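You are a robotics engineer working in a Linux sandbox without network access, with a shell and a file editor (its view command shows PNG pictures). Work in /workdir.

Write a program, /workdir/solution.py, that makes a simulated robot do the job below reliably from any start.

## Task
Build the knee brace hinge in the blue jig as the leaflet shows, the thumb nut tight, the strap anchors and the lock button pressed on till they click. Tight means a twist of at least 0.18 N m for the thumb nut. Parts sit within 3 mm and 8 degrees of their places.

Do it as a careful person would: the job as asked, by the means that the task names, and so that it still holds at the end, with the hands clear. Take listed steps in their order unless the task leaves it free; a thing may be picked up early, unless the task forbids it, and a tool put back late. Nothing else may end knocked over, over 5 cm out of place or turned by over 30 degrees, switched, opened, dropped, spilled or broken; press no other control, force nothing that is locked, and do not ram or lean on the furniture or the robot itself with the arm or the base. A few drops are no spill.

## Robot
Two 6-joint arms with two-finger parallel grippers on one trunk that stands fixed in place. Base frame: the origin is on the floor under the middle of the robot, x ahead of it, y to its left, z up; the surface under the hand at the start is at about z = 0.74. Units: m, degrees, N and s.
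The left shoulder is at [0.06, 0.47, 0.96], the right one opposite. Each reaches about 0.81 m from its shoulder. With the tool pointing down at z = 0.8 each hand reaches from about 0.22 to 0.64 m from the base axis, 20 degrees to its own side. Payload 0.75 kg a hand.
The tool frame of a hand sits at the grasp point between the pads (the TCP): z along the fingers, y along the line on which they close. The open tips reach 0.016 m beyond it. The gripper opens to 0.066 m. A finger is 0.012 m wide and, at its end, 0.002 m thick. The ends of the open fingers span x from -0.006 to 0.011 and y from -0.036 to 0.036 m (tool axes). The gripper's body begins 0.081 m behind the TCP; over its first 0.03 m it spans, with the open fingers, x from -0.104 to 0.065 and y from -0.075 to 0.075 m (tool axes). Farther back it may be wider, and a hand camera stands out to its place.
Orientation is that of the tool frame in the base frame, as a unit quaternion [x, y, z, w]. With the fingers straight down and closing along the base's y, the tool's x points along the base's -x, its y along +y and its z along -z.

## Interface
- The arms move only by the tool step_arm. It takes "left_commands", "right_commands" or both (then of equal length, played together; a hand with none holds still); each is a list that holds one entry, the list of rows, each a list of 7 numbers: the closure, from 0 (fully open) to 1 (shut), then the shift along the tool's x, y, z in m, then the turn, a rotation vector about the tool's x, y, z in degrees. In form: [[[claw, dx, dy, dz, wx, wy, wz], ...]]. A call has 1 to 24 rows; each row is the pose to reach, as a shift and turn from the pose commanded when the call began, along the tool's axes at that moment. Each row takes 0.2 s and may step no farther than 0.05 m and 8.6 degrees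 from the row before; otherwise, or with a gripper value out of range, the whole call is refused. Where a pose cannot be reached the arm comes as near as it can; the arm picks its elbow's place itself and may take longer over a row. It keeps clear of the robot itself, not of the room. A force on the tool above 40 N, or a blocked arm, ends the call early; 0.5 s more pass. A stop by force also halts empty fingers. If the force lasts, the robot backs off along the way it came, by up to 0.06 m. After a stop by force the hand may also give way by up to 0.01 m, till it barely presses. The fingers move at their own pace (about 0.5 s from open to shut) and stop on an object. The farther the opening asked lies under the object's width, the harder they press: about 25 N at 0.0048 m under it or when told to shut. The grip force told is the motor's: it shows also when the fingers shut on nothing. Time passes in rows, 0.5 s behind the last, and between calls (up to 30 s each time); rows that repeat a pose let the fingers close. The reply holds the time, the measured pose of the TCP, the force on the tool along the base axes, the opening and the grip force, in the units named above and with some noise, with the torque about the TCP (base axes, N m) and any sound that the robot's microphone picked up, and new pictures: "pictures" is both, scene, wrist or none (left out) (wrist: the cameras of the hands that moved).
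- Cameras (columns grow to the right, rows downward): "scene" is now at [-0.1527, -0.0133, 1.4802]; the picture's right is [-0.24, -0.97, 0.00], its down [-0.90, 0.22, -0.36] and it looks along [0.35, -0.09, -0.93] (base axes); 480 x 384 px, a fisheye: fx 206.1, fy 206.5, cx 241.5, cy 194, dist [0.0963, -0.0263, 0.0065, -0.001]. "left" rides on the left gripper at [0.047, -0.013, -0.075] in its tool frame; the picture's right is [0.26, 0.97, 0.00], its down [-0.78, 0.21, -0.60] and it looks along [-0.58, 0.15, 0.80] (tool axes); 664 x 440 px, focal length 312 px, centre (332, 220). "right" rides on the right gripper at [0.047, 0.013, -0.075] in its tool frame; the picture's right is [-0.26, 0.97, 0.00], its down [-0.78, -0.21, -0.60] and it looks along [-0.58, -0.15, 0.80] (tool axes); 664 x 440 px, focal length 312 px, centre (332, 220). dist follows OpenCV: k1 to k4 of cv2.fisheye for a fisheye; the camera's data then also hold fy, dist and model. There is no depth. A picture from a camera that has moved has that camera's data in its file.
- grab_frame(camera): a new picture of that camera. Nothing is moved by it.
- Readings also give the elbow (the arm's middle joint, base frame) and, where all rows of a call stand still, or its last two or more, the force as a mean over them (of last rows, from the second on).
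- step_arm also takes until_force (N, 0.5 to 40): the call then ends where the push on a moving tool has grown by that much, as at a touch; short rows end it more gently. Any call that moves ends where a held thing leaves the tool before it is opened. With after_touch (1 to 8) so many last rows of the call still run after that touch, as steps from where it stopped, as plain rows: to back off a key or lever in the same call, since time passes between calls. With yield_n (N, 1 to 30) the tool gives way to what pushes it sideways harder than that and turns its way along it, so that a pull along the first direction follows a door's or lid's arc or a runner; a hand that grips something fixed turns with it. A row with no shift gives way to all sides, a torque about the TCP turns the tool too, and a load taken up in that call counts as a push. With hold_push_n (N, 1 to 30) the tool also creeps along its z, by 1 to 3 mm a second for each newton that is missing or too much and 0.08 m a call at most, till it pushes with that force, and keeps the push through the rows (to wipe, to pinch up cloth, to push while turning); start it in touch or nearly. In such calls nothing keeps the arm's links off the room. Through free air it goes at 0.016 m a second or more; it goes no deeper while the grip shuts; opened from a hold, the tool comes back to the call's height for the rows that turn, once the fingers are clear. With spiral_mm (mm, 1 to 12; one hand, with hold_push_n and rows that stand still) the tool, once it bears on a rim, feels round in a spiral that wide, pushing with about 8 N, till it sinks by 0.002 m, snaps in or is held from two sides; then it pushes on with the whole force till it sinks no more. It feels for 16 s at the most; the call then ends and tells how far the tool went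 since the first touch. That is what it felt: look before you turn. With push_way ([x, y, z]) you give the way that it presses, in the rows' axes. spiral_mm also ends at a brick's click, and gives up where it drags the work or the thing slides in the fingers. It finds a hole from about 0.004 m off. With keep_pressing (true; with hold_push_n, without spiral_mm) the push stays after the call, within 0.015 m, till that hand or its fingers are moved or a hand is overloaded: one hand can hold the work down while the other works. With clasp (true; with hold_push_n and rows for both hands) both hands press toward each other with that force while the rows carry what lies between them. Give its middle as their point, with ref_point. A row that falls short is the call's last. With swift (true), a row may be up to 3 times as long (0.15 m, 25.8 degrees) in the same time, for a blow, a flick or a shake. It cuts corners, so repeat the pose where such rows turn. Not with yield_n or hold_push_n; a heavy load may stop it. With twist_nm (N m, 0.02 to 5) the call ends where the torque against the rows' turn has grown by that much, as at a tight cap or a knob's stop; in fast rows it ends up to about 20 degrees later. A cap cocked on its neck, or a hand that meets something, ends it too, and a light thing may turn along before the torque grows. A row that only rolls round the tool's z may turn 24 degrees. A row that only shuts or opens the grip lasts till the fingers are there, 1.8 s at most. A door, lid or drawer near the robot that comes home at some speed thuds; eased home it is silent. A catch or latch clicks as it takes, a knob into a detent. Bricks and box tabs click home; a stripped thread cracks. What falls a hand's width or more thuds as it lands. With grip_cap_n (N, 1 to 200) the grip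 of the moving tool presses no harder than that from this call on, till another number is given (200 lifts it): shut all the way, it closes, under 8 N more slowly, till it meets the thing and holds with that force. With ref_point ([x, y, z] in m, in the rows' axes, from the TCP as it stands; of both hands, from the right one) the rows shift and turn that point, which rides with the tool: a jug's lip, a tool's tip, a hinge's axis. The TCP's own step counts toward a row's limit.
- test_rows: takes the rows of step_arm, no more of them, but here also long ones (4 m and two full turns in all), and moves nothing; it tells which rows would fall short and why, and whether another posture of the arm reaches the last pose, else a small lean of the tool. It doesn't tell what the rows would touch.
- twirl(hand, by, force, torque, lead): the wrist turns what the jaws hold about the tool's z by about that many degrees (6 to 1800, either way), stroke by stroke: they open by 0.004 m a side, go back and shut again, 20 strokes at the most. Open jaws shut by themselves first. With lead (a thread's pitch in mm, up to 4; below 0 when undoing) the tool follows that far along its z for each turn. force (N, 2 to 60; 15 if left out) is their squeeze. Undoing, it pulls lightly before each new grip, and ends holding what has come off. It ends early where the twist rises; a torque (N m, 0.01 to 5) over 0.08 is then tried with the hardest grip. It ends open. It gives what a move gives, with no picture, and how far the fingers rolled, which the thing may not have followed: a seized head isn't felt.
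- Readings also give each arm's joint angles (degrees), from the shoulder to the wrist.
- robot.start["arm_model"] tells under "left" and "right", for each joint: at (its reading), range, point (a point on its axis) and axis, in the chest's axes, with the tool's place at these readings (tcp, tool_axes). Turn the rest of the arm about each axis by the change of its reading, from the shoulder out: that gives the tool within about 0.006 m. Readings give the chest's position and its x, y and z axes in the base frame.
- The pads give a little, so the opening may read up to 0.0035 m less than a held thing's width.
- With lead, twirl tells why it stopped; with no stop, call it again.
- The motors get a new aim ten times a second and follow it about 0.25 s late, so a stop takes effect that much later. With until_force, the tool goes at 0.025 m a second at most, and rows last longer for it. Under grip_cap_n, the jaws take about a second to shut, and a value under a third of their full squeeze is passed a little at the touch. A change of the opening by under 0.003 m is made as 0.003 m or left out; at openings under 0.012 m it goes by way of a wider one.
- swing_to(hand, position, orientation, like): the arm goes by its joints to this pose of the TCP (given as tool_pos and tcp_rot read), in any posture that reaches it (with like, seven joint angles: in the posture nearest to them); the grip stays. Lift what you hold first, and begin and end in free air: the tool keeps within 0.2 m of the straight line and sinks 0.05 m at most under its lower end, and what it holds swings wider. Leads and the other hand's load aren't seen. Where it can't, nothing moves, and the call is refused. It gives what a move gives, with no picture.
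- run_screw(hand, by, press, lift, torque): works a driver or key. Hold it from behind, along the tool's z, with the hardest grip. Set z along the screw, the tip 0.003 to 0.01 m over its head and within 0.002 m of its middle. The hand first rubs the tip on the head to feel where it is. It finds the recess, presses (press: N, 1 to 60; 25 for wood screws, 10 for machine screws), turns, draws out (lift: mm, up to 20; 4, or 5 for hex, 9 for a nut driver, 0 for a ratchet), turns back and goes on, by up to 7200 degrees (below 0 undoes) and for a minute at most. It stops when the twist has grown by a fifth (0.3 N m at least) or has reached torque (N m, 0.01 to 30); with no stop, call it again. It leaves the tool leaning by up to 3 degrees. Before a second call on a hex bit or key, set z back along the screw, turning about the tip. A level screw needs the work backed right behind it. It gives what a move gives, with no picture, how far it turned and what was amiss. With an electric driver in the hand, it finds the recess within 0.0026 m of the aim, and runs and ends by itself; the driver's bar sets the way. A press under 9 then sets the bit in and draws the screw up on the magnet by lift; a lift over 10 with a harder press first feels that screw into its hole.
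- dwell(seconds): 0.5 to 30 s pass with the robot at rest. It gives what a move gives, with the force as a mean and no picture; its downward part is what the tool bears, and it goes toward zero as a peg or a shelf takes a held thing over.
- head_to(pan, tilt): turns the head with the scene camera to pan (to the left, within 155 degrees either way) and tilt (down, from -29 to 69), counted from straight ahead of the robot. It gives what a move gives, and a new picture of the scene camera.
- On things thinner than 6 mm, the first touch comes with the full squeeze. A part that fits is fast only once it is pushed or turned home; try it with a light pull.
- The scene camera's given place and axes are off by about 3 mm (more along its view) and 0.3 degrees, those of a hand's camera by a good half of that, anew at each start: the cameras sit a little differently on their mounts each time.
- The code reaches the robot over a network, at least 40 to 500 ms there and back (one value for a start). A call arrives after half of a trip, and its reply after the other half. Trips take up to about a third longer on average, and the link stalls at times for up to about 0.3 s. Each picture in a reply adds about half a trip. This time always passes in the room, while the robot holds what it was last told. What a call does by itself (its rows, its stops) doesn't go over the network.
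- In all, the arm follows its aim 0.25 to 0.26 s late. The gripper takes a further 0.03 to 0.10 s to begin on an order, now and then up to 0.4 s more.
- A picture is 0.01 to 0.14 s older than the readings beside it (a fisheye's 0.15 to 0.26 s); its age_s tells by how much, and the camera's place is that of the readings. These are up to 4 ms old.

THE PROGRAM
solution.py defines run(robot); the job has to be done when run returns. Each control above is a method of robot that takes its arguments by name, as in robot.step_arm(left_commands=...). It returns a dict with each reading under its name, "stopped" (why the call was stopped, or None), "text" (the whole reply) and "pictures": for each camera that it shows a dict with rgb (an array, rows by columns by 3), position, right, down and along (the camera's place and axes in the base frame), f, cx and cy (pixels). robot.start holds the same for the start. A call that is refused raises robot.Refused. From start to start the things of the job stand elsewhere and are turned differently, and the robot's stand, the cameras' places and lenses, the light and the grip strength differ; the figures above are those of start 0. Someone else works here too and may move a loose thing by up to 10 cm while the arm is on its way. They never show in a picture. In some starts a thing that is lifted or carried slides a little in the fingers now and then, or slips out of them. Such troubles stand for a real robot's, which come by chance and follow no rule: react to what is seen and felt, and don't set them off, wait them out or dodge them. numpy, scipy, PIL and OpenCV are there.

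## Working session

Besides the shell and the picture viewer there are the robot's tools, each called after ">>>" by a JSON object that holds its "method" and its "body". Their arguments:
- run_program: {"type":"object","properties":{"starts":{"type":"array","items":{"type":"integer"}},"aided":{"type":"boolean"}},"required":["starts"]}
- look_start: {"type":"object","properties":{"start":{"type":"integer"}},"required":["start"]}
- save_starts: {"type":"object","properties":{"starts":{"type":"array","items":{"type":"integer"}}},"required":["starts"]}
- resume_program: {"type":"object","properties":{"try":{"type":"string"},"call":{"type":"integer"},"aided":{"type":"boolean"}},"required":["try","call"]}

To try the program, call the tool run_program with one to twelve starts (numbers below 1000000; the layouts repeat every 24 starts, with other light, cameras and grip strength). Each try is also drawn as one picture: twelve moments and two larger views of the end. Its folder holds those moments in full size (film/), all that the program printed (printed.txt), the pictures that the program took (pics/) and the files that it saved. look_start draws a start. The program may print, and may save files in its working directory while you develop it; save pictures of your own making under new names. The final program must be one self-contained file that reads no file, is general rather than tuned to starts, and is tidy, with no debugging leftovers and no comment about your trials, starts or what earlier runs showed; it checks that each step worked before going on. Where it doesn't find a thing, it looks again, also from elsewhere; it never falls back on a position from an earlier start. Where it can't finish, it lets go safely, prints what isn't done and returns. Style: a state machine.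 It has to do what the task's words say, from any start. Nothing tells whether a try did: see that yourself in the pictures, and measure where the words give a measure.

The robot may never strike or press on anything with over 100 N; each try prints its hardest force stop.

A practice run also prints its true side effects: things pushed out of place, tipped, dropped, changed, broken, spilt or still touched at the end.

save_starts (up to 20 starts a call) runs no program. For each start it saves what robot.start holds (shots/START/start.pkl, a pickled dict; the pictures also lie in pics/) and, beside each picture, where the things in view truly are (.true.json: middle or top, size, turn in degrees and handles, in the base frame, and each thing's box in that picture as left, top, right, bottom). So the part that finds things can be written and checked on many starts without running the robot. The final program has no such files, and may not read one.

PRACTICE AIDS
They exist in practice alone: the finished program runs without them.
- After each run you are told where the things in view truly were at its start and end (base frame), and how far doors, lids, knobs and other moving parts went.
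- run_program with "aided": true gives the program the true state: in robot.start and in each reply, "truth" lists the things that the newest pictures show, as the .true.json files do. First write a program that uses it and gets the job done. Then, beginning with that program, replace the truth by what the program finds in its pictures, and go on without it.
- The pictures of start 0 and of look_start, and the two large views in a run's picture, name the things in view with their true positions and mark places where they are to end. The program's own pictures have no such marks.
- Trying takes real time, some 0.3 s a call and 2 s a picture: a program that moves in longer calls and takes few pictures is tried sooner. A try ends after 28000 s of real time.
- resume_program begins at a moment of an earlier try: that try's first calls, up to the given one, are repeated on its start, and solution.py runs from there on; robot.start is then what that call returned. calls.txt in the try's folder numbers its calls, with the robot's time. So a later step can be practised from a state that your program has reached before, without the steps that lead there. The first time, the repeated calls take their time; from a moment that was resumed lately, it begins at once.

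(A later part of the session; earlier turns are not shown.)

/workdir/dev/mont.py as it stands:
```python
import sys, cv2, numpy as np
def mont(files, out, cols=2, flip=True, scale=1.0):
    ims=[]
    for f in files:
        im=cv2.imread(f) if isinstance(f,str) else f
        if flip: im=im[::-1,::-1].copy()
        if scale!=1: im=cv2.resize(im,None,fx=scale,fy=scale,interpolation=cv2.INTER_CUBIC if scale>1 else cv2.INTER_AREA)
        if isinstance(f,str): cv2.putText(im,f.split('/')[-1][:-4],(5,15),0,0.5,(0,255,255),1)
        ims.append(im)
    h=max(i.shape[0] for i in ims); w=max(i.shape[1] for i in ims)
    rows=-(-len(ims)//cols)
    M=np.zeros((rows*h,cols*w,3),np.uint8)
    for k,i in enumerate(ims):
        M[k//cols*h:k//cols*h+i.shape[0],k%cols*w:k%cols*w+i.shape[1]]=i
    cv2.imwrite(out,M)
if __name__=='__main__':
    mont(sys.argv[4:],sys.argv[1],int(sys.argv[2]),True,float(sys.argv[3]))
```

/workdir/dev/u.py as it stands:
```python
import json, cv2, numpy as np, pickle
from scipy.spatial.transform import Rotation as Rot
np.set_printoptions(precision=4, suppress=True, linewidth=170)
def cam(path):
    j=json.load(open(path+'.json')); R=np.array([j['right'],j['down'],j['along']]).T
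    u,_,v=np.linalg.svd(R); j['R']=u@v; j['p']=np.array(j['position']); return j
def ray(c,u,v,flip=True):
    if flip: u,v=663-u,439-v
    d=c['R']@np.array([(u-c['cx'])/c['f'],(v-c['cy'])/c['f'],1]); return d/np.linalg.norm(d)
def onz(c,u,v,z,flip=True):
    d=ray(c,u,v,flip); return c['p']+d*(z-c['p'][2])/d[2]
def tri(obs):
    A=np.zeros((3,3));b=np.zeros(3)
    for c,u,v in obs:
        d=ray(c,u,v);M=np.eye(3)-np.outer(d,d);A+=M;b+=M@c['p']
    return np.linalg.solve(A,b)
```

```bash
cd /workdir && cat src/g_scene.py src/h_plan.py
```

```text
# ---------------------------------------------------------------- keeping track of the table by sight

def level(shift, yaw):
    """Covariance for a thing that lies flat."""
    return spread(shift, 0.05 * DEG, yaw, 0.15 * MM)


LOOSE = level(4 * MM, 8 * DEG)
PATTERNS = {name: Pattern(kind.solids) for name, kind in KINDS.items() if kind.grips}


class Scene:
    def __init__(self, robot):
        self.belief = Belief()
        self.arms = {hand: Arm(robot, self.belief, hand) for hand in HANDS}
        self.things = []
        self.jig = self.tray = None

    def add(self, name, parent, local, cov, play):
        self.things.append(Thing(self.belief, name, parent, local, cov, play))
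        return self.things[-1]

    def calibrate(self, arm, shot):
        """Find how the camera sits on its mount from the outline of the fingers."""
        solids = [Solid(apply(place, solid.corners) / MM, solid.colour, solid.seen) for finger, place in arm.fingers() for solid in finger]
        wall = [([prism("table", oblong(3000, 3000), 500, 510, seen=False)], np.eye(4))]
        place, cov = self.belief.expect(arm.camera, arm.tool)
        fit = fit_thing(shot, solids, place, 2 * cov, wall)
        if fit.support > 0.35:
            self.belief.absorb(arm.camera, arm.tool, fit)
        return fit.support > 0.35

    def fit(self, arm, shot, solids, start, prior, thing=None, steady=False):
        """Fit solids in a shot amid all else. With steady, what stands on the table moves along with them."""
        view = inverse(arm.camera.world())
        hands = [(solids, view @ other.tool.world() @ place) for other in self.arms.values()
                 for solids, place in other.fingers() + [(PALM, np.eye(4))] * (other is not arm)]
        rest = [other for other in self.things if other is not thing and not other.lost]
        hands += [(other.kind.solids, view @ other.world()) for other in rest if isinstance(other.parent, Tool)]
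        standing = [(other.kind.solids, view @ other.world()) for other in rest if not isinstance(other.parent, Tool)]
        standing.append((TABLE, view @ pose([0.69, 0, TABLE_Z])))
        if not steady:
            return fit_thing(shot, solids, start, prior, hands + standing)
        back = inverse(view @ thing.world())
        return fit_thing(shot, solids, start, prior, hands, [(other, back @ place) for other, place in standing])

    def see_fixture(self, arm, shot, fixture):
        """Take the camera's pose from the jig or the tray."""
        place, cov = self.belief.expect(arm.camera, fixture)
        corners = apply(place, fixture.kind.solids[0].corners)
        if (shot.inside(shot.project(corners)) & (corners[:, 2] > 0.02)).sum() < 4:
            return False
        turning = both_halves(np.eye(3)) @ lever(place[:3, 3])
        prior = 2 * cov + turning @ spread(0.7 * MM, 0.3 * DEG) @ turning.T
        fits = [self.fit(arm, shot, fixture.kind.solids, place, prior, fixture, True)]
        draws = np.random.default_rng(0).multivariate_normal(np.zeros(6), cov + turning @ spread(1 * MM, 0.5 * DEG) @ turning.T, 6)
        for draw in draws:
            if fits[-1].support > 0.6 or not fits[0].count or fits[0].support > 0.45 and np.trace(cov[3:, 3:]) < DEG ** 2:
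                break
            fits.append(self.fit(arm, shot, fixture.kind.solids, nudge(place, draw), prior + cov, fixture, True))
        fit = max(fits, key=lambda f: f.support)
        LOG(f"  {arm.hand} {fixture.name} {fit.support:.2f} n{fit.count:.0f} tries {len(fits)}", shot, arm, fixture, fit)
        if fit.support < 0.42 or fit.count < 25:
            return False
        if self.belief.surprise(arm.camera, fixture, fit) > 25:
            arm.tool.forget(0.0)
        self.belief.absorb(arm.camera, fixture, fit)
        return True

    def see(self, arm, shot, thing, least=0.5):
        """Update a part's pose. Tells whether it is about where it was believed to be."""
        place, cov = self.belief.expect(arm.camera, thing)
        axes = both_halves(arm.camera.world()[:3, :3].T @ thing.outer()[:3, :3])
        play = axes @ thing.play @ axes.T
        fit = self.fit(arm, shot, thing.kind.solids, place, 2 * cov + 0.02 * play, thing)
        if fit.support < 0.75:
            wide = self.fit(arm, shot, thing.kind.solids, place, 2 * cov + play, thing)
            fit = wide if wide.count > 1.1 * fit.count and wide.support > fit.support else fit
        if thing.name == "hub" and thing.parent is None:
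            fit = self.best_turn(arm, shot, thing.kind, fit, 2 * cov + play, thing)
        LOG(f"  {arm.hand} {thing.name} {fit.support:.2f} n{fit.count:.0f}", shot, arm, thing, fit)
        if fit.support < least or fit.count < 8:
            return False
        if self.belief.surprise(arm.camera, thing, fit) > 20:
            thing.loosen(thing.play + np.diag([0, 0, 0, 0, 0, yaw_of(inverse(place) @ fit.place) ** 2]))
        self.belief.absorb(arm.camera, thing, fit)
        return True

    def best_turn(self, arm, shot, kind, fit, prior, thing=None):
        """A thing that is nearly round may fit better when turned."""
        turned = [self.fit(arm, shot, kind.solids, fit.place @ pose(rotation=rot_z(angle * DEG)), prior, thing) for angle in range(18, 360, 18)]
        best = max(turned, key=lambda other: other.support)
        return best if best.support > fit.support + 0.02 else fit

    def photograph(self, arm):
        shot = arm.shot()
        shot.anchored = any([self.see_fixture(arm, shot, fixture) for fixture in (self.jig, self.tray)])
        return shot

    def look(self, arm, *things):
        shot = self.photograph(arm)
        return [self.see(arm, shot, thing) for thing in things]

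    def hidden(self, arm, shot):
        """For every second pixel, whether the camera's own fingers are in the way."""
        mask = np.zeros(shot.image[::2, ::2].shape[:2], np.uint8)
        fingers = [(solids, inverse(arm.camera.local) @ place) for solids, place in arm.fingers()]
        for piece in Sketch(shot, fingers).pieces:
            fill_hull(mask, piece[3] / 2, 1)
        return grown(mask, 3) > 0

    def discover(self, arm, shot, names):
        """Parts of these names that stand in plain view where nothing is known to be, as (name, fit), best first."""
        camera, hidden = arm.camera.world(), self.hidden(arm, shot)
        view = inverse(camera)
        places = grid((0.3, 0.9), (-0.64, 0.64), 0.004, TABLE_Z)
        seen = apply(view, places)
        places = places[shot.inside(shot.project(seen)) & (seen[:, 2] > 0.03) & (np.linalg.norm(seen, axis=1) < 0.5)]
        relief = Relief(self.standing())
        places = places[relief.heights(places, 5) < TABLE_Z + MM]
        prior = both_halves(view[:3, :3]) @ spread(5 * MM, 0.7 * DEG, 8 * DEG, 1.5 * MM) @ both_halves(camera[:3, :3])
        found = []
        for name in names:
            kind = KINDS[name]
            for score, place in spot(shot, camera, hidden, PATTERNS[name], places, np.arange(0, kind.period or 1, 12) * DEG):
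                fit = self.fit(arm, shot, kind.solids, view @ place, prior)
                if name == "hub" and fit.support > 0.5:
                    fit = self.best_turn(arm, shot, kind, fit, prior)
                outline = shot.project(apply(fit.place, np.vstack([solid.corners for solid in kind.solids])))
                cells = np.clip(outline / 2, 0, np.array(hidden.shape[::-1]) - 1).astype(int)
                plain = np.mean(shot.inside(outline) & ~hidden[cells[:, 1], cells[:, 0]])
                LOG(f"  ? {name} {place[:2, 3].round(3)} score {score:.2f} support {fit.support:.2f} n{fit.count:.0f} plain {plain:.2f}")
                if fit.support > 0.6 and plain > 0.8:
                    found.append((fit.support + 0.3 * score, name, fit))
        return [(name, fit) for _, name, fit in sorted(found, key=lambda entry: -entry[0])]

    def take_stock(self, arm, shot, wanted):
        """Add to the known things those of the wanted names (a list, with repeats) that this shot shows."""
        wanted = list(wanted)
        for name, fit in self.discover(arm, shot, set(wanted)):
            place = arm.camera.world() @ fit.place
            if name in wanted and Relief(self.standing()).heights(place[None, :3, 3], 8)[0] < TABLE_Z + MM:
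                wanted.remove(name)
                thing = self.add(name, None, pose([*place[:2, 3], TABLE_Z], rot_z(yaw_of(place))), level(0.02, 10 * DEG), LOOSE)
                self.belief.absorb(arm.camera, thing, fit)
                LOG(f"  + {name} {thing.world()[:2, 3].round(3)} {yaw_of(thing.world()) / DEG:.0f}", shot, arm, thing, fit)

    def standing(self, *but):
        return [thing for thing in self.things if not (thing.lost or thing in but or isinstance(thing.parent, Tool))]


def grid(xs, ys, step, z):
    return np.array([(x, y, z) for x in np.arange(*xs, step) for y in np.arange(*ys, step)])


# ---------------------------------------------------------------- choosing grips

GRIP_POINT = np.array([3.9, 0, 11]) * MM
FINGER_SKIN = {side: np.vstack([solid.skin(spacing * MM) for solid, spacing in zip(FINGERS[side], (2, 6, 10))]) for side in (1, -1)}
BODY_SKIN = np.vstack([solid.skin(15 * MM) for solid in PALM + LENS])
LET_GO = 3 * MM


def hand_skin(opening):
    return np.vstack([BODY_SKIN] + [FINGER_SKIN[side] + [0, side * opening / 2, 0] for side in (1, -1)])


class Relief:
    """The heights of all that stands on the table, a cell for each mm."""

    CORNER, SIZE, UNIT = np.array([0.2, -0.75]), np.array([800, 1500]), 0.5 * MM

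    def __init__(self, things):
        self.maps = {0: np.zeros(self.SIZE[::-1], np.uint8)}
        pieces = [apply(thing.world(), solid.corners) for thing in things for solid in thing.kind.solids]
        for corners in sorted(pieces, key=lambda corners: corners[:, 2].max()):
            height = int(np.clip((corners[:, 2].max() - TABLE_Z) / self.UNIT + 0.5, 0, 255))
            fill_hull(self.maps[0], (corners[:, :2] - self.CORNER) / MM, height)

    def heights(self, points, margin):
        """The top of all that is within margin mm of each point, seen from above."""
        if margin not in self.maps:
            self.maps[margin] = grown(self.maps[0], margin)
        x, y = np.clip(np.rint((points[:, :2] - self.CORNER) / MM), 0, self.SIZE - 1).astype(int).T
        return TABLE_Z + self.maps[margin][y, x] * self.UNIT

    def rise(self, points, margin):
        return (self.heights(points, margin) - points[:, 2]).max()


def posture_cost(arm, tool):
    """How awkward it is for an arm to come down to this pose; infinite if it can't."""
    cost = 0.0
    for height in (0, 0.04):
        q = (joints_for(arm.hand, raised(tool, height)) - arm.tool.errors[:6]) / DEG
        if (q < JOINT_LOW).any() or (q > JOINT_HIGH).any():
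            return np.inf
        cost += max(0, q[1] - 77) / 3 + max(0, 36 - q[2]) / 12 + max(0, 20 - abs(q[4])) / 5 + (q[3] / 90) ** 2 / 2 + (q[5] / 90) ** 2 / 2
    return cost


def alike(place, kind):
    """The poses in which a thing of this kind looks as it does at place."""
    return [place @ pose(rotation=rot_z(angle * DEG)) for angle in range(0, 360, kind.period or 8)]


def best_pick(arm, relief, places, hold, width):
    """Of the poses that stand for the part, the one to take it by: (cost, pose, opening)."""
    best = (np.inf, None, None)
    for place in places:
        cost = posture_cost(arm, place @ hold)
        for room in (6, 3.5) if cost < best[0] else ():
            opening = min(FULL_OPENING, width + 2 * room * MM)
            points = apply(place @ hold, hand_skin(opening))
            if relief.rise(points, 1) < 0:
                near = sum(np.clip(relief.rise(points, margin) / MM + 1, 0, 4) for margin in (3, 5)) / 2
                best = min(best, (cost + near + (6 - room) / 2, place, opening), key=lambda option: option[0])
    return best


def best_seat(arm, relief, seats, hold, width):
    """Of the poses that stand for the seat, the one to set the part in: (cost, pose, height at which to let go)."""
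    best = (np.inf, None, None)
    for seat in seats:
        cost = posture_cost(arm, seat @ hold)
        if cost < best[0]:
            points = apply(seat @ hold, np.vstack([hand_skin(width), hand_skin(min(FULL_OPENING, width + 2 * LET_GO))]))
            drop = max(0.0, relief.rise(points, 2) + 1 * MM)
            best = min(best, (cost + drop / 0.003 + (drop / 0.008) ** 2, seat, drop), key=lambda option: option[0])
    return best


# hold: the tool's pose in the part's frame. start, seat: the part's pose at both ends.
Plan = namedtuple("Plan", "cost arm hold width start opening seat drop")


def plan_move(arms, relief, kind, start, seat):
    """The best way for one of these arms to take a part from start to seat, or None."""
    best = None
    starts, seats = alike(start, kind), alike(seat, kind)
    for arm, (way, x, y, z, width), tilt in itertools.product(arms, kind.grips, range(15, 56, 4)):
        hold = pose(np.array([x, y, z]) * MM, leaning(way * DEG, tilt * DEG)) @ pose(-GRIP_POINT)
        cost = tilt / 12 + np.hypot(x - kind.grips[0][1], y - kind.grips[0][2]) / 20
        seat_cost, seat, drop = best_seat(arm, relief, seats, hold, width * MM)
        if cost + seat_cost < (best.cost if best else np.inf):
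            pick_cost, start, opening = best_pick(arm, relief, starts, hold, width * MM)
            if cost + seat_cost + pick_cost < (best.cost if best else np.inf):
                best = Plan(cost + seat_cost + pick_cost, arm, hold, width * MM, start, opening, seat, drop)
    return best


# ---------------------------------------------------------------- the leaflet

# A part's seat (mm): x and y in the frame of the part of step `on` (None: the jig), and the height over the table.
# entry: how far above its seat it meets the first pin or hole that guides it.
Step = namedtuple("Step", "name on x y z entry")
STEPS = [Step("cuff", None, 0, y, top, 9) for y, top in NESTS] + [
    Step("pad", None, 0, 0, 12.2, 16.3),
    Step("hub", None, 0, 0, 22.2, 33.4),
    Step("washer", 5, 0, 0, 28, 40),
    Step("thigh bar", 5, 0, 0, 31, 37),
    Step("washer", 5, 0, 0, 35, 33),
    Step("calf bar", 5, 0, 0, 38, 30),
    Step("washer", 5, 0, 0, 42, 26),
    Step("plate", 5, 0, 0, 45, 23),
    Step("green pin", 11, *PIN_HOLES["green pin"], 28.1, 25),
    Step("red pin", 11, *PIN_HOLES["red pin"], 28.1, 25),
    Step("nut", 5, 0, 0, 53, 15),
    Step("button", 7, 0, 55, 35, 9),
] + [Step("anchor", k, 0, 0, top + 16, 10) for k, (_, top) in enumerate(NESTS)]
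```

```bash
cd /workdir && cat src/i_job.py dev/z_dev.py dev/build.py dev/sub.py dev/ov.py dev/rp.py
```

```text
# ---------------------------------------------------------------- the job

HELD = spread(2.5 * MM, 6 * DEG)
SEATED = spread(0.8 * MM, 2 * DEG, 2 * DEG, 3 * MM)
ON_TRAY = level(1.5 * MM, 2 * DEG)
# Where the left hand looks for things (x, y, tilt of the hand, turn of the hand); the right one mirrors it.
VIEWS = ((0.47, 0.39, 0, 0), (0.58, 0.40, 5, 25), (0.69, 0.36, 15, 0), (0.77, 0.34, 22, -15), (0.58, 0.29, 5, -20),
         (0.45, 0.50, 0, 0), (0.72, 0.48, 18, 10), (0.68, 0.22, 20, 15), (0.42, 0.28, 0, 20))


def viewpoint(hand, x, y, tilt, swivel=0, distance=0.3):
    """The pose from which the hand's camera sees a point of the table clear of the fingers."""
    rotation = leaning(heading_to(hand, (x, y)) + swivel * DEG, tilt * DEG)
    seen = np.array([0.047, -0.013 * SIDE[hand], -0.075]) + distance * np.array([-0.38, 0.08 * SIDE[hand], 0.92])
    return pose([x, y, TABLE_Z] - rotation @ seen, rotation)


def resting_pose(hand):
    return pose([0.34, 0.43 * SIDE[hand], 0.94], leaning(-0.15 * SIDE[hand], 0))


def backed(tool, up, back=0.0):
    way = -tool[:2, 0] / norm(tool[:2, 0])
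    return shifted(tool, [*(-back * way), up])


class Job:
    """A state machine: each state is a method that returns the next one."""

    def __init__(self, robot):
        self.robot = robot
        self.scene = Scene(robot)
        self.arms = self.scene.arms
        self.placed = []
        self.part = self.plan = None
        self.tries = 0

    @property
    def step(self):
        return STEPS[len(self.placed)]

    def run(self, state):
        while state:
            LOG("state", job=self, state=state)
            state = state()

    # ------------------------------------------------------------ helpers

    def go(self, arm, goal):
        """Travel to goal over everything, with the other arm out of the way."""
        other = self.other(arm)
        way = np.linspace(arm.tool.world()[:2, 3], goal[:2, 3], 10)
        if np.linalg.norm(way - other.tool.world()[:2, 3], axis=1).min() < 0.38:
            self.rest(other)
        return self.cross(arm, goal)

    def other(self, arm):
        return self.arms[HANDS[1 - HANDS.index(arm.hand)]]

    def rest(self, arm):
        if norm(gap(arm.tool.world(), resting_pose(arm.hand))[:3]) > 0.05:
            self.cross(arm, resting_pose(arm.hand))

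    def cross(self, arm, goal):
        relief = Relief(self.scene.standing())
        load = [hand_skin(arm.opening)[::3]]
        load += [apply(thing.local, solid.corners) for thing in self.scene.things if thing.parent is arm.tool for solid in thing.kind.solids]
        load = np.vstack(load)
        return arm.travel(goal, lambda tool: relief.rise(apply(tool, load), 15) + 0.014)

    def scan(self, arm, x, y, tilt, swivel):
        side = SIDE[arm.hand]
        arm.open_on_the_way(FULL_OPENING)
        self.go(arm, viewpoint(arm.hand, x, y * side, tilt, swivel * side))
        self.scene.take_stock(arm, self.scene.photograph(arm), self.missing())

    def loose(self, name):
        return [thing for thing in self.scene.things if thing.name == name and not thing.lost and thing not in self.placed]

    def missing(self):
        names = [step.name for step in STEPS[len(self.placed):]]
        return [name for name in set(names) for _ in range(names.count(name) - len(self.loose(name)))]

    def seat(self):
        """Where the part of this step belongs."""
        step, jig = self.step, self.scene.jig
        base = np.eye(4) if step.on is None else self.placed[step.on].local
        x, y = base[:2, 3] + rot_z(yaw_of(base))[:2, :2] @ [step.x * MM, step.y * MM]
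        return jig.world() @ pose([x, y, step.z * MM])

    def guides(self):
        """The placed parts whose pins or holes the part of this step has to meet."""
        cuffs = {"thigh bar": (0, 1), "calf bar": (2, 3)}.get(self.step.name, ())
        return [self.placed[k] for k in (self.step.on, *cuffs) if k is not None]

    # ------------------------------------------------------------ states

    def start(self):
        for hand, arm in self.arms.items():
            self.scene.calibrate(arm, arm.shot(self.robot.start["pictures"][hand]))
            arm.swing(resting_pose(hand))
        for pan, tilt in ((0, 50), (10, 40), (-10, 60)):
            picture = self.robot.head_to(pan=pan, tilt=tilt)["pictures"]["scene"]
            jig, tray = (find_board(picture, KINDS[name].solids[0], tint) for name, tint in (("jig", 1), ("tray", -1)))
            if jig is not None and tray is not None:
                break
        else:
            return self.give_up
        rough = spread(6 * MM, 0.01 * DEG, 1.2 * DEG, 0.05 * MM)
        self.scene.jig, self.scene.tray = self.scene.add("jig", None, jig, rough, None), self.scene.add("tray", None, tray, rough, None)
        for name, *at in TRAY_PLACES:
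            self.scene.add(name, self.scene.tray, pose(np.array(at) * MM), level(0.7 * MM, 0.3 * DEG), ON_TRAY)
        return self.survey

    def survey(self):
        """Each hand first finds its own errors by the jig and the tray, and then the loose parts on its side."""
        for hand in HANDS[::-1]:
            arm, side = self.arms[hand], SIDE[hand]
            for x, y, tilt, swivel in ((0.5, 0.14, 0, 0), (0.52, 0.18, 10, -20), (0.5, 0.1, 0, 20)):
                self.go(arm, viewpoint(hand, x, y * side, tilt, swivel * side))
                if self.scene.photograph(arm).anchored:
                    break
            else:
                return self.give_up
            self.scan(arm, *VIEWS[0])
        for view, hand in itertools.product(VIEWS[1:5], HANDS[::-1]):
            if self.missing():
                self.scan(self.arms[hand], *view)
        LOG(f"missing {self.missing()}")
        return self.choose

    def search(self):
        before = len(self.loose(self.step.name))
        for view, hand in itertools.product(VIEWS, HANDS):
            self.scan(self.arms[hand], *view)
            if len(self.loose(self.step.name)) > before:
                return self.choose
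        return self.give_up

    def choose(self):
        if len(self.placed) == len(STEPS):
            return self.finish
        self.tries += 1
        if self.tries > 6:
            return self.give_up
        options = [(plan_move(self.arms.values(), Relief(self.scene.standing(part)), part.kind, part.world(), self.seat()), part)
                   for part in self.loose(self.step.name)]
        options = [option for option in options if option[0]]
        if not options:
            return self.search
        self.plan, self.part = min(options, key=lambda option: option[0].cost)
        self.part.local = inverse(self.part.outer()) @ self.plan.start
        LOG(f"plan {self.step.name} {self.plan.arm.hand} cost {self.plan.cost:.1f} tilt {180 - tilt_of(self.plan.hold) / DEG:.0f} drop {self.plan.drop / MM:.1f}")
        return self.pick

    def pick(self):
        part, plan, arm = self.part, self.plan, self.plan.arm

        def grasp(up=0.0, back=0.0):
            return backed(part.world() @ plan.hold, up, back)

        arm.open_on_the_way(plan.opening)
        self.go(arm, grasp(0.055, 0.035))
        for _ in range(2):
            if not self.scene.look(arm, part)[0]:
                part.lost = True
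                arm.rise(0.03)
                return self.search
            moved = gap(part.world(), plan.start)
            if norm(moved[:3]) > 0.01 or norm(moved[3:]) > 10 * DEG:
                return self.choose
            arm.settle(grasp(0.017), GRIP_POINT, within=1.2 * MM)
        arm.rise(grasp()[2, 3] - arm.tool.world()[2, 3], 0.008, free=False)
        LOG("grasp", arm=arm, goal=grasp())
        arm.grip(0)
        LOG(f"  opening {arm.opening / MM:.1f} of {plan.width / MM:.0f}")
        if not plan.width - 5 * MM < arm.opening < plan.width + 2 * MM:
            arm.grip(plan.opening)
            arm.rise(0.04)
            part.loosen(part.play)
            return self.choose
        part.hand_over(arm.tool, HELD)
        part.loosen(np.diag(np.square([0.4 * MM, 1.5 * MM, 0.4 * MM, 0.7 * DEG, 0.7 * DEG, 0.7 * DEG])))
        across = lever(GRIP_POINT - inverse(plan.hold)[:3, 3])[1] / (0.3 * MM)
        self.scene.belief.absorb(arm.tool, part, Fit(inverse(plan.hold), np.outer(across, across), np.zeros(6), 1, 1))
        arm.rise(0.03, free=False)
        return self.place

    def place(self):
        part, plan, arm, entry = self.part, self.plan, self.plan.arm, self.step.entry * MM
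        twist = pose(rotation=rot_z(yaw_of(plan.seat) - yaw_of(self.seat())))

        def over(up, back=0.0):
            return backed(self.seat() @ twist @ inverse(part.local), up, back)

        self.go(arm, over(entry + 0.025, 0.03))
        self.scene.look(arm, *self.guides(), part)
        for attempt in range(4):
            for _ in range(3):
                arm.settle(over(entry + 0.006), part.local[:3, 3], within=0.5 * MM, angle=0.4 * DEG)
                self.scene.look(arm, *self.guides(), part)
                LOG("hover", arm=arm, goal=over(entry + 0.006), point=part.local[:3, 3])
                if norm((part.world() - self.seat())[:2, 3]) < 0.7 * MM:
                    break
            depth = entry - 0.006
            arm.rise(over(depth)[2, 3] - arm.tool.world()[2, 3], 0.005, free=False)
            LOG("entry", arm=arm, goal=over(depth), point=part.local[:3, 3])
            self.scene.look(arm, part)
            LOG("entry", arm=arm, goal=over(depth), point=part.local[:3, 3])
            if arm.tool.world()[2, 3] - over(depth)[2, 3] < 0.003:
                break
            arm.rise(0.008, free=False)
            part.loosen(0.05 * HELD)
        else:
            return self.give_up
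        arm.rise(over(plan.drop)[2, 3] - arm.tool.world()[2, 3], 0.008, free=False)
        LOG("seat", arm=arm, goal=over(plan.drop), point=part.local[:3, 3])
        arm.grip(plan.width + 2 * LET_GO)
        part.put(self.scene.jig, inverse(self.scene.jig.world()) @ self.seat() @ twist, spread(0.6 * MM, 0.3 * DEG, 1 * DEG, 0.3 * MM), SEATED)
        arm.rise(max(0.02, entry - plan.drop + 0.01), free=False)
        arm.open_on_the_way(FULL_OPENING)
        self.go(arm, backed(arm.tool.world(), 0.015, 0.04))
        seen = self.scene.look(arm, part)
        LOG(f"placed {part.name} {seen} {(gap(part.world(), self.seat() @ twist) / ([MM] * 3 + [DEG] * 3)).round(1)}")
        self.placed.append(part)
        self.tries = 0
        return self.choose

    def finish(self):
        for arm in self.arms.values():
            self.rest(arm)

    def give_up(self):
        print("Not done:", ", ".join(step.name for step in STEPS[len(self.placed):]))
        return None


def run(robot):
    job = Job(robot)
    job.run(job.start)


# ======== DEV ONLY
import pickle, io, os, time, traceback
DEV = dict(calls=[], n=0, shot=None, im=None, t=0.0, cpu=time.process_time(), out=None)
np.set_printoptions(suppress=True, linewidth=200)

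def say(text):
    if DEV['out'] is None: DEV['out'] = open('log.txt', 'w')
    DEV['out'].write(f"[{DEV['n']:3d} {DEV['t']:6.1f}] {text}\n"); DEV['out'].flush()

class Recorder:
    def __init__(s, robot): s.robot = robot; s.start = robot.start; s.Refused = robot.Refused
    def __getattr__(s, name):
        def call(**kw):
            reply = getattr(s.robot, name)(**kw); DEV['n'] += 1; DEV['t'] = reply.get('t', DEV['t'])
            slim = dict(reply); slim['pictures'] = {c: {k: v for k, v in p.items() if k != 'rgb'} for c, p in reply.get('pictures', {}).items()}
            DEV['calls'].append((DEV['n'], name, kw, slim))
            extra = [l for l in reply['text'].split('\n') if l and not l.startswith(('t:', 'left', 'right', 'chest', 'head pan', 'truth')) and name != 'grab_frame']
            if extra or reply.get('stopped'): say(f"    ! {name} {reply.get('stopped')} {extra}"[:400])
            return reply
        return call

class Pk(pickle.Pickler):
    def persistent_id(s, o):
        if isinstance(o, Recorder): return 'robot'
        if isinstance(o, type) and globals().get(o.__name__) is o: return 'class:' + o.__name__
        if type(o).__name__ == 'Kind': return 'kind:' + [n for n, k in KINDS.items() if k is o][0]
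    def reducer_override(s, o):
        if not isinstance(o, type) and globals().get(type(o).__name__) is type(o) and not isinstance(o, tuple):
            return object.__new__(type(o)).__reduce_ex__(1)[:2] + (o.__dict__,)
        if isinstance(o, tuple) and hasattr(o, '_fields'): return type(o), tuple(o)
        return NotImplemented

def load_snapshot(path, robot):
    class Up(pickle.Unpickler):
        def persistent_load(s, i):
            return robot if i == 'robot' else KINDS[i[5:]] if i.startswith('kind:') else globals()[i[6:]]
    return Up(open(path, 'rb')).load()

def flush_overlay():
    if DEV['im'] is not None: cv2.imwrite(f"ov/{DEV['imn']:03d}.jpg", DEV['im'][::-1, ::-1], [1, 88]); DEV['im'] = None

def LOG(text, shot=None, arm=None, thing=None, fit=None, job=None, state=None, goal=None, point=None):
    if job is not None:
        flush_overlay(); os.makedirs('snap', exist_ok=True)
        with open(f"snap/{DEV['n']:03d}_{state.__name__}.pkl", 'wb') as f: Pk(f).dump((job, state.__name__, DEV['n']))
        pickle.dump(DEV['calls'], open('calls.pkl', 'wb'))
        say(f"== {state.__name__} step {len(job.placed)} cpu {time.process_time() - DEV['cpu']:.0f}")
        if len(job.placed) >= DEV.get('stop', 99): raise StopIteration
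        return
    if goal is not None:
        p = GRIP_POINT if point is None else point; T = arm.tool.world(); way = -goal[:2, 0] / norm(goal[:2, 0]); R = np.array([[*way, 0], [-way[1], way[0], 0], [0, 0, 1]])
        text = f"  {text}: miss {(R @ (apply(T, p) - apply(goal, p)) / MM).round(1)} {(R @ gap(T, goal)[3:] / DEG).round(1)} F {(R @ arm.reply[arm.hand + '_force']).round(0)} open {arm.opening / MM:.1f}"
    if shot is not None:
        os.makedirs('ov', exist_ok=True)
        if shot is not DEV['shot']:
            flush_overlay(); DEV.update(shot=shot, imn=DEV['n'], im=np.clip(shot.image[..., ::-1] * 215, 0, 255).astype(np.uint8).copy())
        if DEV['im'] is not None:
            th = [(thing.kind.solids, fit.place)] + [(s, inverse(arm.camera.local) @ p) for s, p in arm.fingers()] + [([prism('table', oblong(3000, 3000), 900, 910, False)], np.eye(4))]
            e = Sketch(shot, th).edges(5); col = (0, 200, 0) if thing.name in ('jig', 'tray') else (0, 0, 255)
            for p in shot.project(apply(fit.place, e.point)): cv2.circle(DEV['im'], tuple(np.rint(p * 16).astype(int).tolist()), 8, col, -1, cv2.LINE_AA, 4)
        place, cov = thing.belief.expect(arm.camera, thing); Rw = arm.camera.world()[:3, :3]
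        text += f" d {(both_halves(Rw) @ gap(fit.place, place) / ([MM] * 3 + [DEG] * 3)).round(1)} s {thing.belief.surprise(arm.camera, thing, fit):.0f}"
    say(text)

def run(robot):
    robot = Recorder(robot); DEV.update(CONFIG)
    try:
        if DEV.get('snap'):
            job, state, DEV['n'] = load_snapshot(DEV['snap'], robot); state = getattr(job, DEV.get('state', state))
        else:
            job = Job(robot); state = job.start
        job.run(state)
    except StopIteration: pass
    except Exception:
        say(traceback.format_exc()); print(traceback.format_exc()[-600:])
    flush_overlay(); pickle.dump(DEV['calls'], open('calls.pkl', 'wb'))
    print('placed', len(job.placed), 't', DEV['t'], 'calls', DEV['n'], 'cpu', round(time.process_time() - DEV['cpu']))
"""build.py [final | key=value ...]"""
import sys,glob,re
src=''.join(open(f).read() for f in sorted(glob.glob('/workdir/src/[a-y]_*.py')))
if sys.argv[1:]==['final']:
    src=re.sub(r'(?m)^\s*LOG\(.*\n','',src); assert 'LOG' not in src
else:
    cfg={k:(int(v) if v.lstrip('-').isdigit() else v) for k,v in (a.split('=') for a in sys.argv[1:])}
    src+=open('/workdir/dev/z_dev.py').read()+f'\nCONFIG = {cfg!r}\n'
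    if 'extra' in cfg: src+=open(cfg['extra']).read()
compile(src,'solution.py','exec'); open('/workdir/solution.py','w').write(src); print(len(src.splitlines()),'lines')
def sub(f,a,b):
    s=open('/workdir/src/'+f).read(); assert s.count(a)>=1,(f,a); open('/workdir/src/'+f,'w').write(s.replace(a,b))
def between(f,a,b,new):
    s=open('/workdir/src/'+f).read(); i=s.index(a); j=s.index(b,i) if b else len(s); open('/workdir/src/'+f,'w').write(s[:i]+new+s[j:])
"""ov.py run cols scale n1 n2 ... -> /tmp/a.png"""
import sys,glob; sys.path.insert(0,'/workdir/dev')
from mont import mont
r=glob.glob(f'/workdir/runs/{sys.argv[1]}*')[0] if not sys.argv[1].startswith('/') else sys.argv[1]
import os
fs=[f'{r}/ov/{int(n):03d}.jpg' for n in sys.argv[4:]]
mont([f for f in fs if os.path.exists(f)],'/tmp/a.png',int(sys.argv[2]),False,float(sys.argv[3]))
"""offline replay helpers"""
exec(open('/workdir/dev/lib.py').read())
exec(open('/workdir/dev/z_dev.py').read().replace("def run(robot)","def dev_run(robot)"))
def rundir(r): return glob.glob(f'/workdir/runs/{r}*')[0]
def calls_of(r):
    d=rundir(r); C=pickle.load(open(d+'/calls.pkl','rb')); pics=[f for f in sorted(glob.glob(d+'/pics/*.png'),key=lambda f:int(os.path.basename(f).split('_')[0])) if not os.path.basename(f).startswith('000')]
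    need=[p for n,name,kw,rep in C for p in rep['pictures'].values()]
    for p,f in zip(need,pics[len(pics)-len(need):] if C[0][0]>1 else pics): p['file']=f
    return C
def withrgb(rep):
    rep=dict(rep); rep['pictures']={c:dict(p,rgb=cv2.imread(p['file'])[...,::-1].copy()) for c,p in rep['pictures'].items()}; return rep
class Replay:
    class Refused(Exception): pass
    def __init__(s,r,after=0):
        s.C=[c for c in calls_of(r) if c[0]>after]; s.start=None
    def __getattr__(s,name):
        def call(**kw):
            while s.C:
                n,nm,k,rep=s.C.pop(0)
                if nm==name and k.keys()==kw.keys() and k.get('camera')==kw.get('camera'): DEV['n']=n-1; return withrgb(rep)
            raise StopIteration
        return call
def snaps(r): return sorted(glob.glob(rundir(r)+'/snap/*.pkl'),key=os.path.getmtime)
def replay(r,snap,stop=99,out='/tmp/rp'):
    """snap: file name prefix such as 003_survey"""
    os.makedirs(out,exist_ok=True); f=[f for f in snaps(r) if os.path.basename(f).startswith(snap)][0]; os.chdir(out)
    rob=Recorder(Replay(r,int(os.path.basename(f).split('_')[0]))); job,state,DEV['n']=load_snapshot(f,rob); DEV.update(stop=stop,out=None,calls=[])
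    try: job.run(getattr(job,state))
    except StopIteration: pass
    flush_overlay(); return job
if __name__=='__main__':
    os.system('rm -rf /tmp/rp'); replay(sys.argv[1],sys.argv[2],int(sys.argv[3]) if len(sys.argv)>3 else 99); print(open('/tmp/rp/log.txt').read())
```

```bash
cd /workdir && grep -v "  ? \| jig \| tray " runs/014_start3/log.txt | tail -70 | cut -c1-170; cat dev/joints.py; cat dev/lib.py
```

```text
[ 37   62.8]   seat: miss [0.1 0.3 1.6] [-0.3 -0.3 -0.3] F [-0.  1.  1.] open 49.0
[ 41   67.7]   left cuff 0.99 n194 d [-0.  -0.2  0.1 -0.2 -0.2 -0.3] s 1
[ 41   67.7] placed cuff [True] [-0.  -0.2  0.1 -0.1 -0.2 -0.3]
[ 41   67.7] == choose step 1 cpu 5
[ 41   67.7] plan cuff left cost 4.1 tilt 39 drop 0.0
[ 41   67.7] == pick step 1 cpu 5
[ 43   73.2]   left cuff 0.99 n183 d [ 0.1  1.1  0.2  0.1 -0.1  0.2] s 1
[ 45   77.4]   left cuff 0.97 n186 d [ 0.4  0.1 -0.2 -0.2 -0.2 -0. ] s 2
[ 49   83.8]   grasp: miss [0.2 1.1 1.4] [-0.1  0.   0.2] F [-1.  0.  1.] open 61.9
[ 50   85.6]   opening 49.0 of 50
[ 51   87.3] == place step 1 cpu 5
[ 53   91.9]   left cuff 0.92 n205 d [ 1.8  0.5  0.7  0.3 -0.3  0.5] s 10
[ 58   99.7]   left cuff 0.94 n214 d [ 0.4 -0.  -0.1 -0.1 -0.1  0.1] s 2
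[ 58   99.7]   hover: miss [-0.8  0.  -1.3] [-0.6  0.1  0.1] F [ 2. -0.  0.] open 49.0
[ 63  105.8]   left cuff 0.92 n208 d [ 0.3 -0.  -0.1 -0.  -0.1  0. ] s 1
[ 63  105.8]   hover: miss [-0.8  0.1 -1.6] [ 0.1  0.2 -0.3] F [ 1.  0. -1.] open 49.0
[ 66  109.0]   left cuff 0.92 n206 d [ 0.2  0.  -0.1  0.  -0.1  0.1] s 0
[ 66  109.0]   hover: miss [-0.6  0.  -0.4] [-0.1  0.  -0.2] F [ 3. -3. -2.] open 49.0
[ 67  111.3]   entry: miss [0.9 0.3 1.8] [-0.1 -0.4 -0.1] F [-2.  1.  1.] open 49.0
[ 68  111.3]   left cuff 0.92 n203 d [ 0.1 -0.1 -0.1 -0.2  0.  -0.2] s 0
[ 68  111.3]   entry: miss [ 0.1 -0.   1. ] [-0.3 -0.3 -0.1] F [-2.  1.  1.] open 49.0
[ 69  113.1]   seat: miss [ 2.  -0.1  2.4] [-0.6 -0.6 -0.1] F [ 1. -0.  0.] open 49.0
[ 73  118.2]   left cuff 0.97 n178 d [ 1.2 -0.5  0.3 -0.1 -0.2 -0.1] s 6
[ 73  118.2] placed cuff [True] [ 1.1 -0.5  0.3 -0.1 -0.1 -0.1]
[ 73  118.2] == choose step 2 cpu 6
[ 73  118.2] plan cuff right cost 4.8 tilt 43 drop 0.0
[ 73  118.2] == pick step 2 cpu 6
[ 75  124.2]   right cuff 0.99 n180 d [ 0.8  0.6 -0.2 -0.   0.   0. ] s 0
[ 77  128.4]   right cuff 0.95 n180 d [ 0.5  0.  -0.2  0.2 -0.1  0. ] s 1
[ 81  134.7]   grasp: miss [-0.4 -0.3 -0.2] [ 0.7 -0.9 -0.9] F [-2.  1.  2.] open 61.9
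[ 82  136.5]   opening 49.3 of 50
[ 83  138.2] == place step 2 cpu 6
[ 86  147.6]   right cuff 0.90 n185 d [-0.7 -0.3 -1.3 -0.1  0.9 -0.3] s 7
[ 92  156.5]   right cuff 0.89 n183 d [ 0.2 -0.1 -0.1 -0.1 -0.  -0.1] s 1
[ 92  156.5]   hover: miss [ 1.3 -0.1  1.9] [-0.   0.4 -0.3] F [-2. -1. -0.] open 49.3
[ 96  161.0]   right cuff 0.88 n182 d [ 0.1 -0.1 -0.1 -0.   0.  -0.1] s 0
[ 96  161.0]   hover: miss [1.7 0.4 1.2] [-0.1 -0.2 -0. ] F [-2. -2. -1.] open 49.3
[102  168.3]   right cuff 0.90 n187 d [ 0.1 -0.  -0.1  0.   0.  -0. ] s 0
[102  168.3]   hover: miss [ 2.3 -0.4  3.3] [-0.1 -0.1 -0.6] F [ 1.  2. -1.] open 49.3
[103  170.7]   entry: miss [3.8 0.9 4.3] [-0.1 -0.4 -0.3] F [-3. -4.  3.] open 49.3
[104  170.7]   right cuff 0.80 n161 d [ 0.1  0.1  0.3  0.2 -0.6  0.3] s 4
[104  170.7]   entry: miss [5.2 1.  5.2] [ 0.  -0.6 -0.3] F [-3. -4.  3.] open 49.3
[109  176.9]   right cuff 0.86 n176 d [-0.1 -0.1 -0.1 -0.1  0.1 -0.1] s 0
[109  176.9]   hover: miss [1.  0.4 0.3] [-0.4 -0.1  0.3] F [ 4.  3. -1.] open 49.3
[116  185.6]   right cuff 0.88 n183 d [ 0.1  0.  -0.   0.  -0.  -0.1] s 0
[116  185.6]   hover: miss [1.7 0.9 1.6] [-0.1 -0.4  0.2] F [ 2.  3. -1.] open 49.3
[119  188.8]   right cuff 0.88 n182 d [ 0.1 -0.  -0.  -0.  -0.  -0.1] s 0
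[119  188.8]   hover: miss [0.9 0.2 1.7] [-0.1  0.  -0.2] F [-3. -3.  2.] open 49.0
[120  191.0]   entry: miss [0.9 0.3 2.9] [-0.3  0.1 -0.2] F [-8. -7.  5.] open 49.3
[121  191.0]   right cuff 0.86 n177 d [ 0.1  0.1  0.3  0.2 -0.5  0.3] s 3
[121  191.0]   entry: miss [2.1 0.4 3.7] [-0.4 -0.2 -0.2] F [-8. -7.  5.] open 49.3
[128  199.8]   right cuff 0.89 n181 d [-0.1 -0.1 -0.  -0.1  0.1 -0.2] s 0
[128  199.8]   hover: miss [1.6 0.4 0.1] [-0.3 -0.  -0.2] F [ 0.  0. -1.] open 49.0
[134  207.1]   right cuff 0.88 n180 d [ 0.  0. -0.  0.  0. -0.] s 0
[134  207.1]   hover: miss [1.  0.3 0.5] [-0.4 -0.2 -0.1] F [-1. -1. -0.] open 49.0
[141  215.7]   right cuff 0.90 n187 d [ 0.1  0.1 -0.1  0.1 -0.  -0.1] s 0
[141  215.7]   hover: miss [2.3 0.6 2.4] [ 0.  -0.2 -0.3] F [ 2.  3. -1.] open 49.0
[142  218.0]   entry: miss [3.8 0.7 4.7] [ 0.2 -0.3 -0.2] F [-4. -4.  2.] open 49.0
[143  218.0]   right cuff 0.80 n162 d [ 0.1  0.2  0.3  0.2 -0.4  0.4] s 4
[143  218.0]   entry: miss [5.3 1.2 5.3] [ 0.2 -0.6 -0.2] F [-4. -4.  2.] open 49.0
[147  222.5]   right cuff 0.90 n184 d [-0.  -0.1 -0.1 -0.1  0.1 -0.2] s 0
[147  222.5]   hover: miss [1.6 0.1 1.2] [-0.1  0.3 -0.4] F [ 1.  1. -1.] open 49.0
[154  231.3]   right cuff 0.89 n185 d [ 0.1  0.1 -0.1  0.  -0.   0. ] s 0
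[154  231.3]   hover: miss [ 1.5 -0.   2.6] [-0.1  0.2 -0.5] F [-0. -1.  0.] open 49.0
[160  238.6]   right cuff 0.87 n180 d [-0. -0.  0. -0.  0. -0.] s 0
[160  238.6]   hover: miss [ 1.4 -0.2  1.2] [ 0.1  0.1 -0.3] F [-1. -2. -1.] open 49.0
[161  240.8]   entry: miss [3.4 0.9 4.7] [ 0.1 -0.2 -0.3] F [-4. -4.  4.] open 49.0
[162  240.8]   right cuff 0.80 n163 d [ 0.1  0.1  0.3  0.2 -0.4  0.3] s 3
[162  240.8]   entry: miss [4.7 1.3 5.3] [ 0.1 -0.4 -0.2] F [-4. -4.  4.] open 49.0
[163  242.7] == give_up step 2 cpu 8
exec(open('/workdir/dev/lib.py').read())
def track(r,hand):
    C=pickle.load(open(glob.glob(f'/workdir/runs/{r}*')[0]+'/calls.pkl','rb')); cmd=None; out=[]; qp=None
    for n,name,kw,rep in C:
        if name=='swing_to' and kw['hand']==hand: cmd=pose(kw['position'],Rotation.from_quat(kw['orientation']).as_matrix()); rows=[cmd]
        elif name=='step_arm' and hand+'_commands' in kw and cmd is not None:
            rows=[cmd@pose(t[1:4],turn(np.multiply(t[4:],DEG))) for t in kw[hand+'_commands'][0]]; cmd=rows[-1]
        else: continue
        T=pose(rep[hand+'_tool_pos'],Rotation.from_quat(rep[hand+'_tcp_rot']).as_matrix()); qr=np.delete(rep[hand+'_joint angles'],2)*DEG+JOINT_ZERO
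        q=joints_for(hand,T,qr); out.append(dict(n=n,t=rep['t'],q=q,qr=qr,qp=qp if qp is not None else q,rows=np.array([joints_for(hand,c,q) for c in rows]),cmd=cmd,T=T,F=rep[hand+'_force'],stopped=rep['stopped'],kw=kw)); qp=q
    return out
if __name__=='__main__':
    np.set_printoptions(precision=2,floatmode='fixed',sign=' ')
    for o in track(sys.argv[1],sys.argv[2]):
        if int(sys.argv[3])<=o['n']<=int(sys.argv[4]):
            print(f"{o['n']:3d} r{len(o['rows']):2d} q",(o['q']/DEG).round(0).astype(int),'dq',(o['q']-o['qp'])/DEG,'q-cmd',(o['q']-o['rows'][-1])/DEG)
import sys,glob,os,time; sys.path.insert(0,'/workdir/dev')
from u import *
from mont import mont
VERB=[0]; IMS=[]
def overlay(shot,sc,arm,thing,fit,scale=1):
    im=cv2.resize(np.clip(shot.image[...,::-1]*215,0,255).astype(np.uint8),None,fx=scale,fy=scale,interpolation=cv2.INTER_CUBIC)
    th=[(thing.kind.solids,fit.place)]+[(s,inverse(arm.camera.local)@p) for s,p in arm.fingers()]+[([prism('table',oblong(3000,3000),900,910,False)],np.eye(4))]
    e=Sketch(shot,th).edges(3)
    for p in shot.project(apply(fit.place,e.point)): cv2.circle(im,tuple(np.rint(((p+.5)*scale-.5)*16).astype(int)),10,(0,0,255),-1,cv2.LINE_AA,4)
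    return im
def LOG(text,shot=None,arm=None,thing=None,fit=None):
    if VERB[0]: print(text)
    if VERB[0]>1 and shot is not None: IMS.append(overlay(shot,None,arm,thing,fit))
for f in sorted(glob.glob('/workdir/src/[a-y]_*.py')): exec(compile(open(f).read(),f,'exec'))
class Fake:
    def __init__(s,start): s.start=start
def truth(s):
    out=[]
    for f in glob.glob(f'/workdir/shots/{s}/pics/*.true.json'):
        for t in json.load(open(f))['things']:
            if not any(t['name']==o['name'] and norm(np.subtract(t['centre'],o['centre']))<.005 for o in out): out.append(t)
    return out
```

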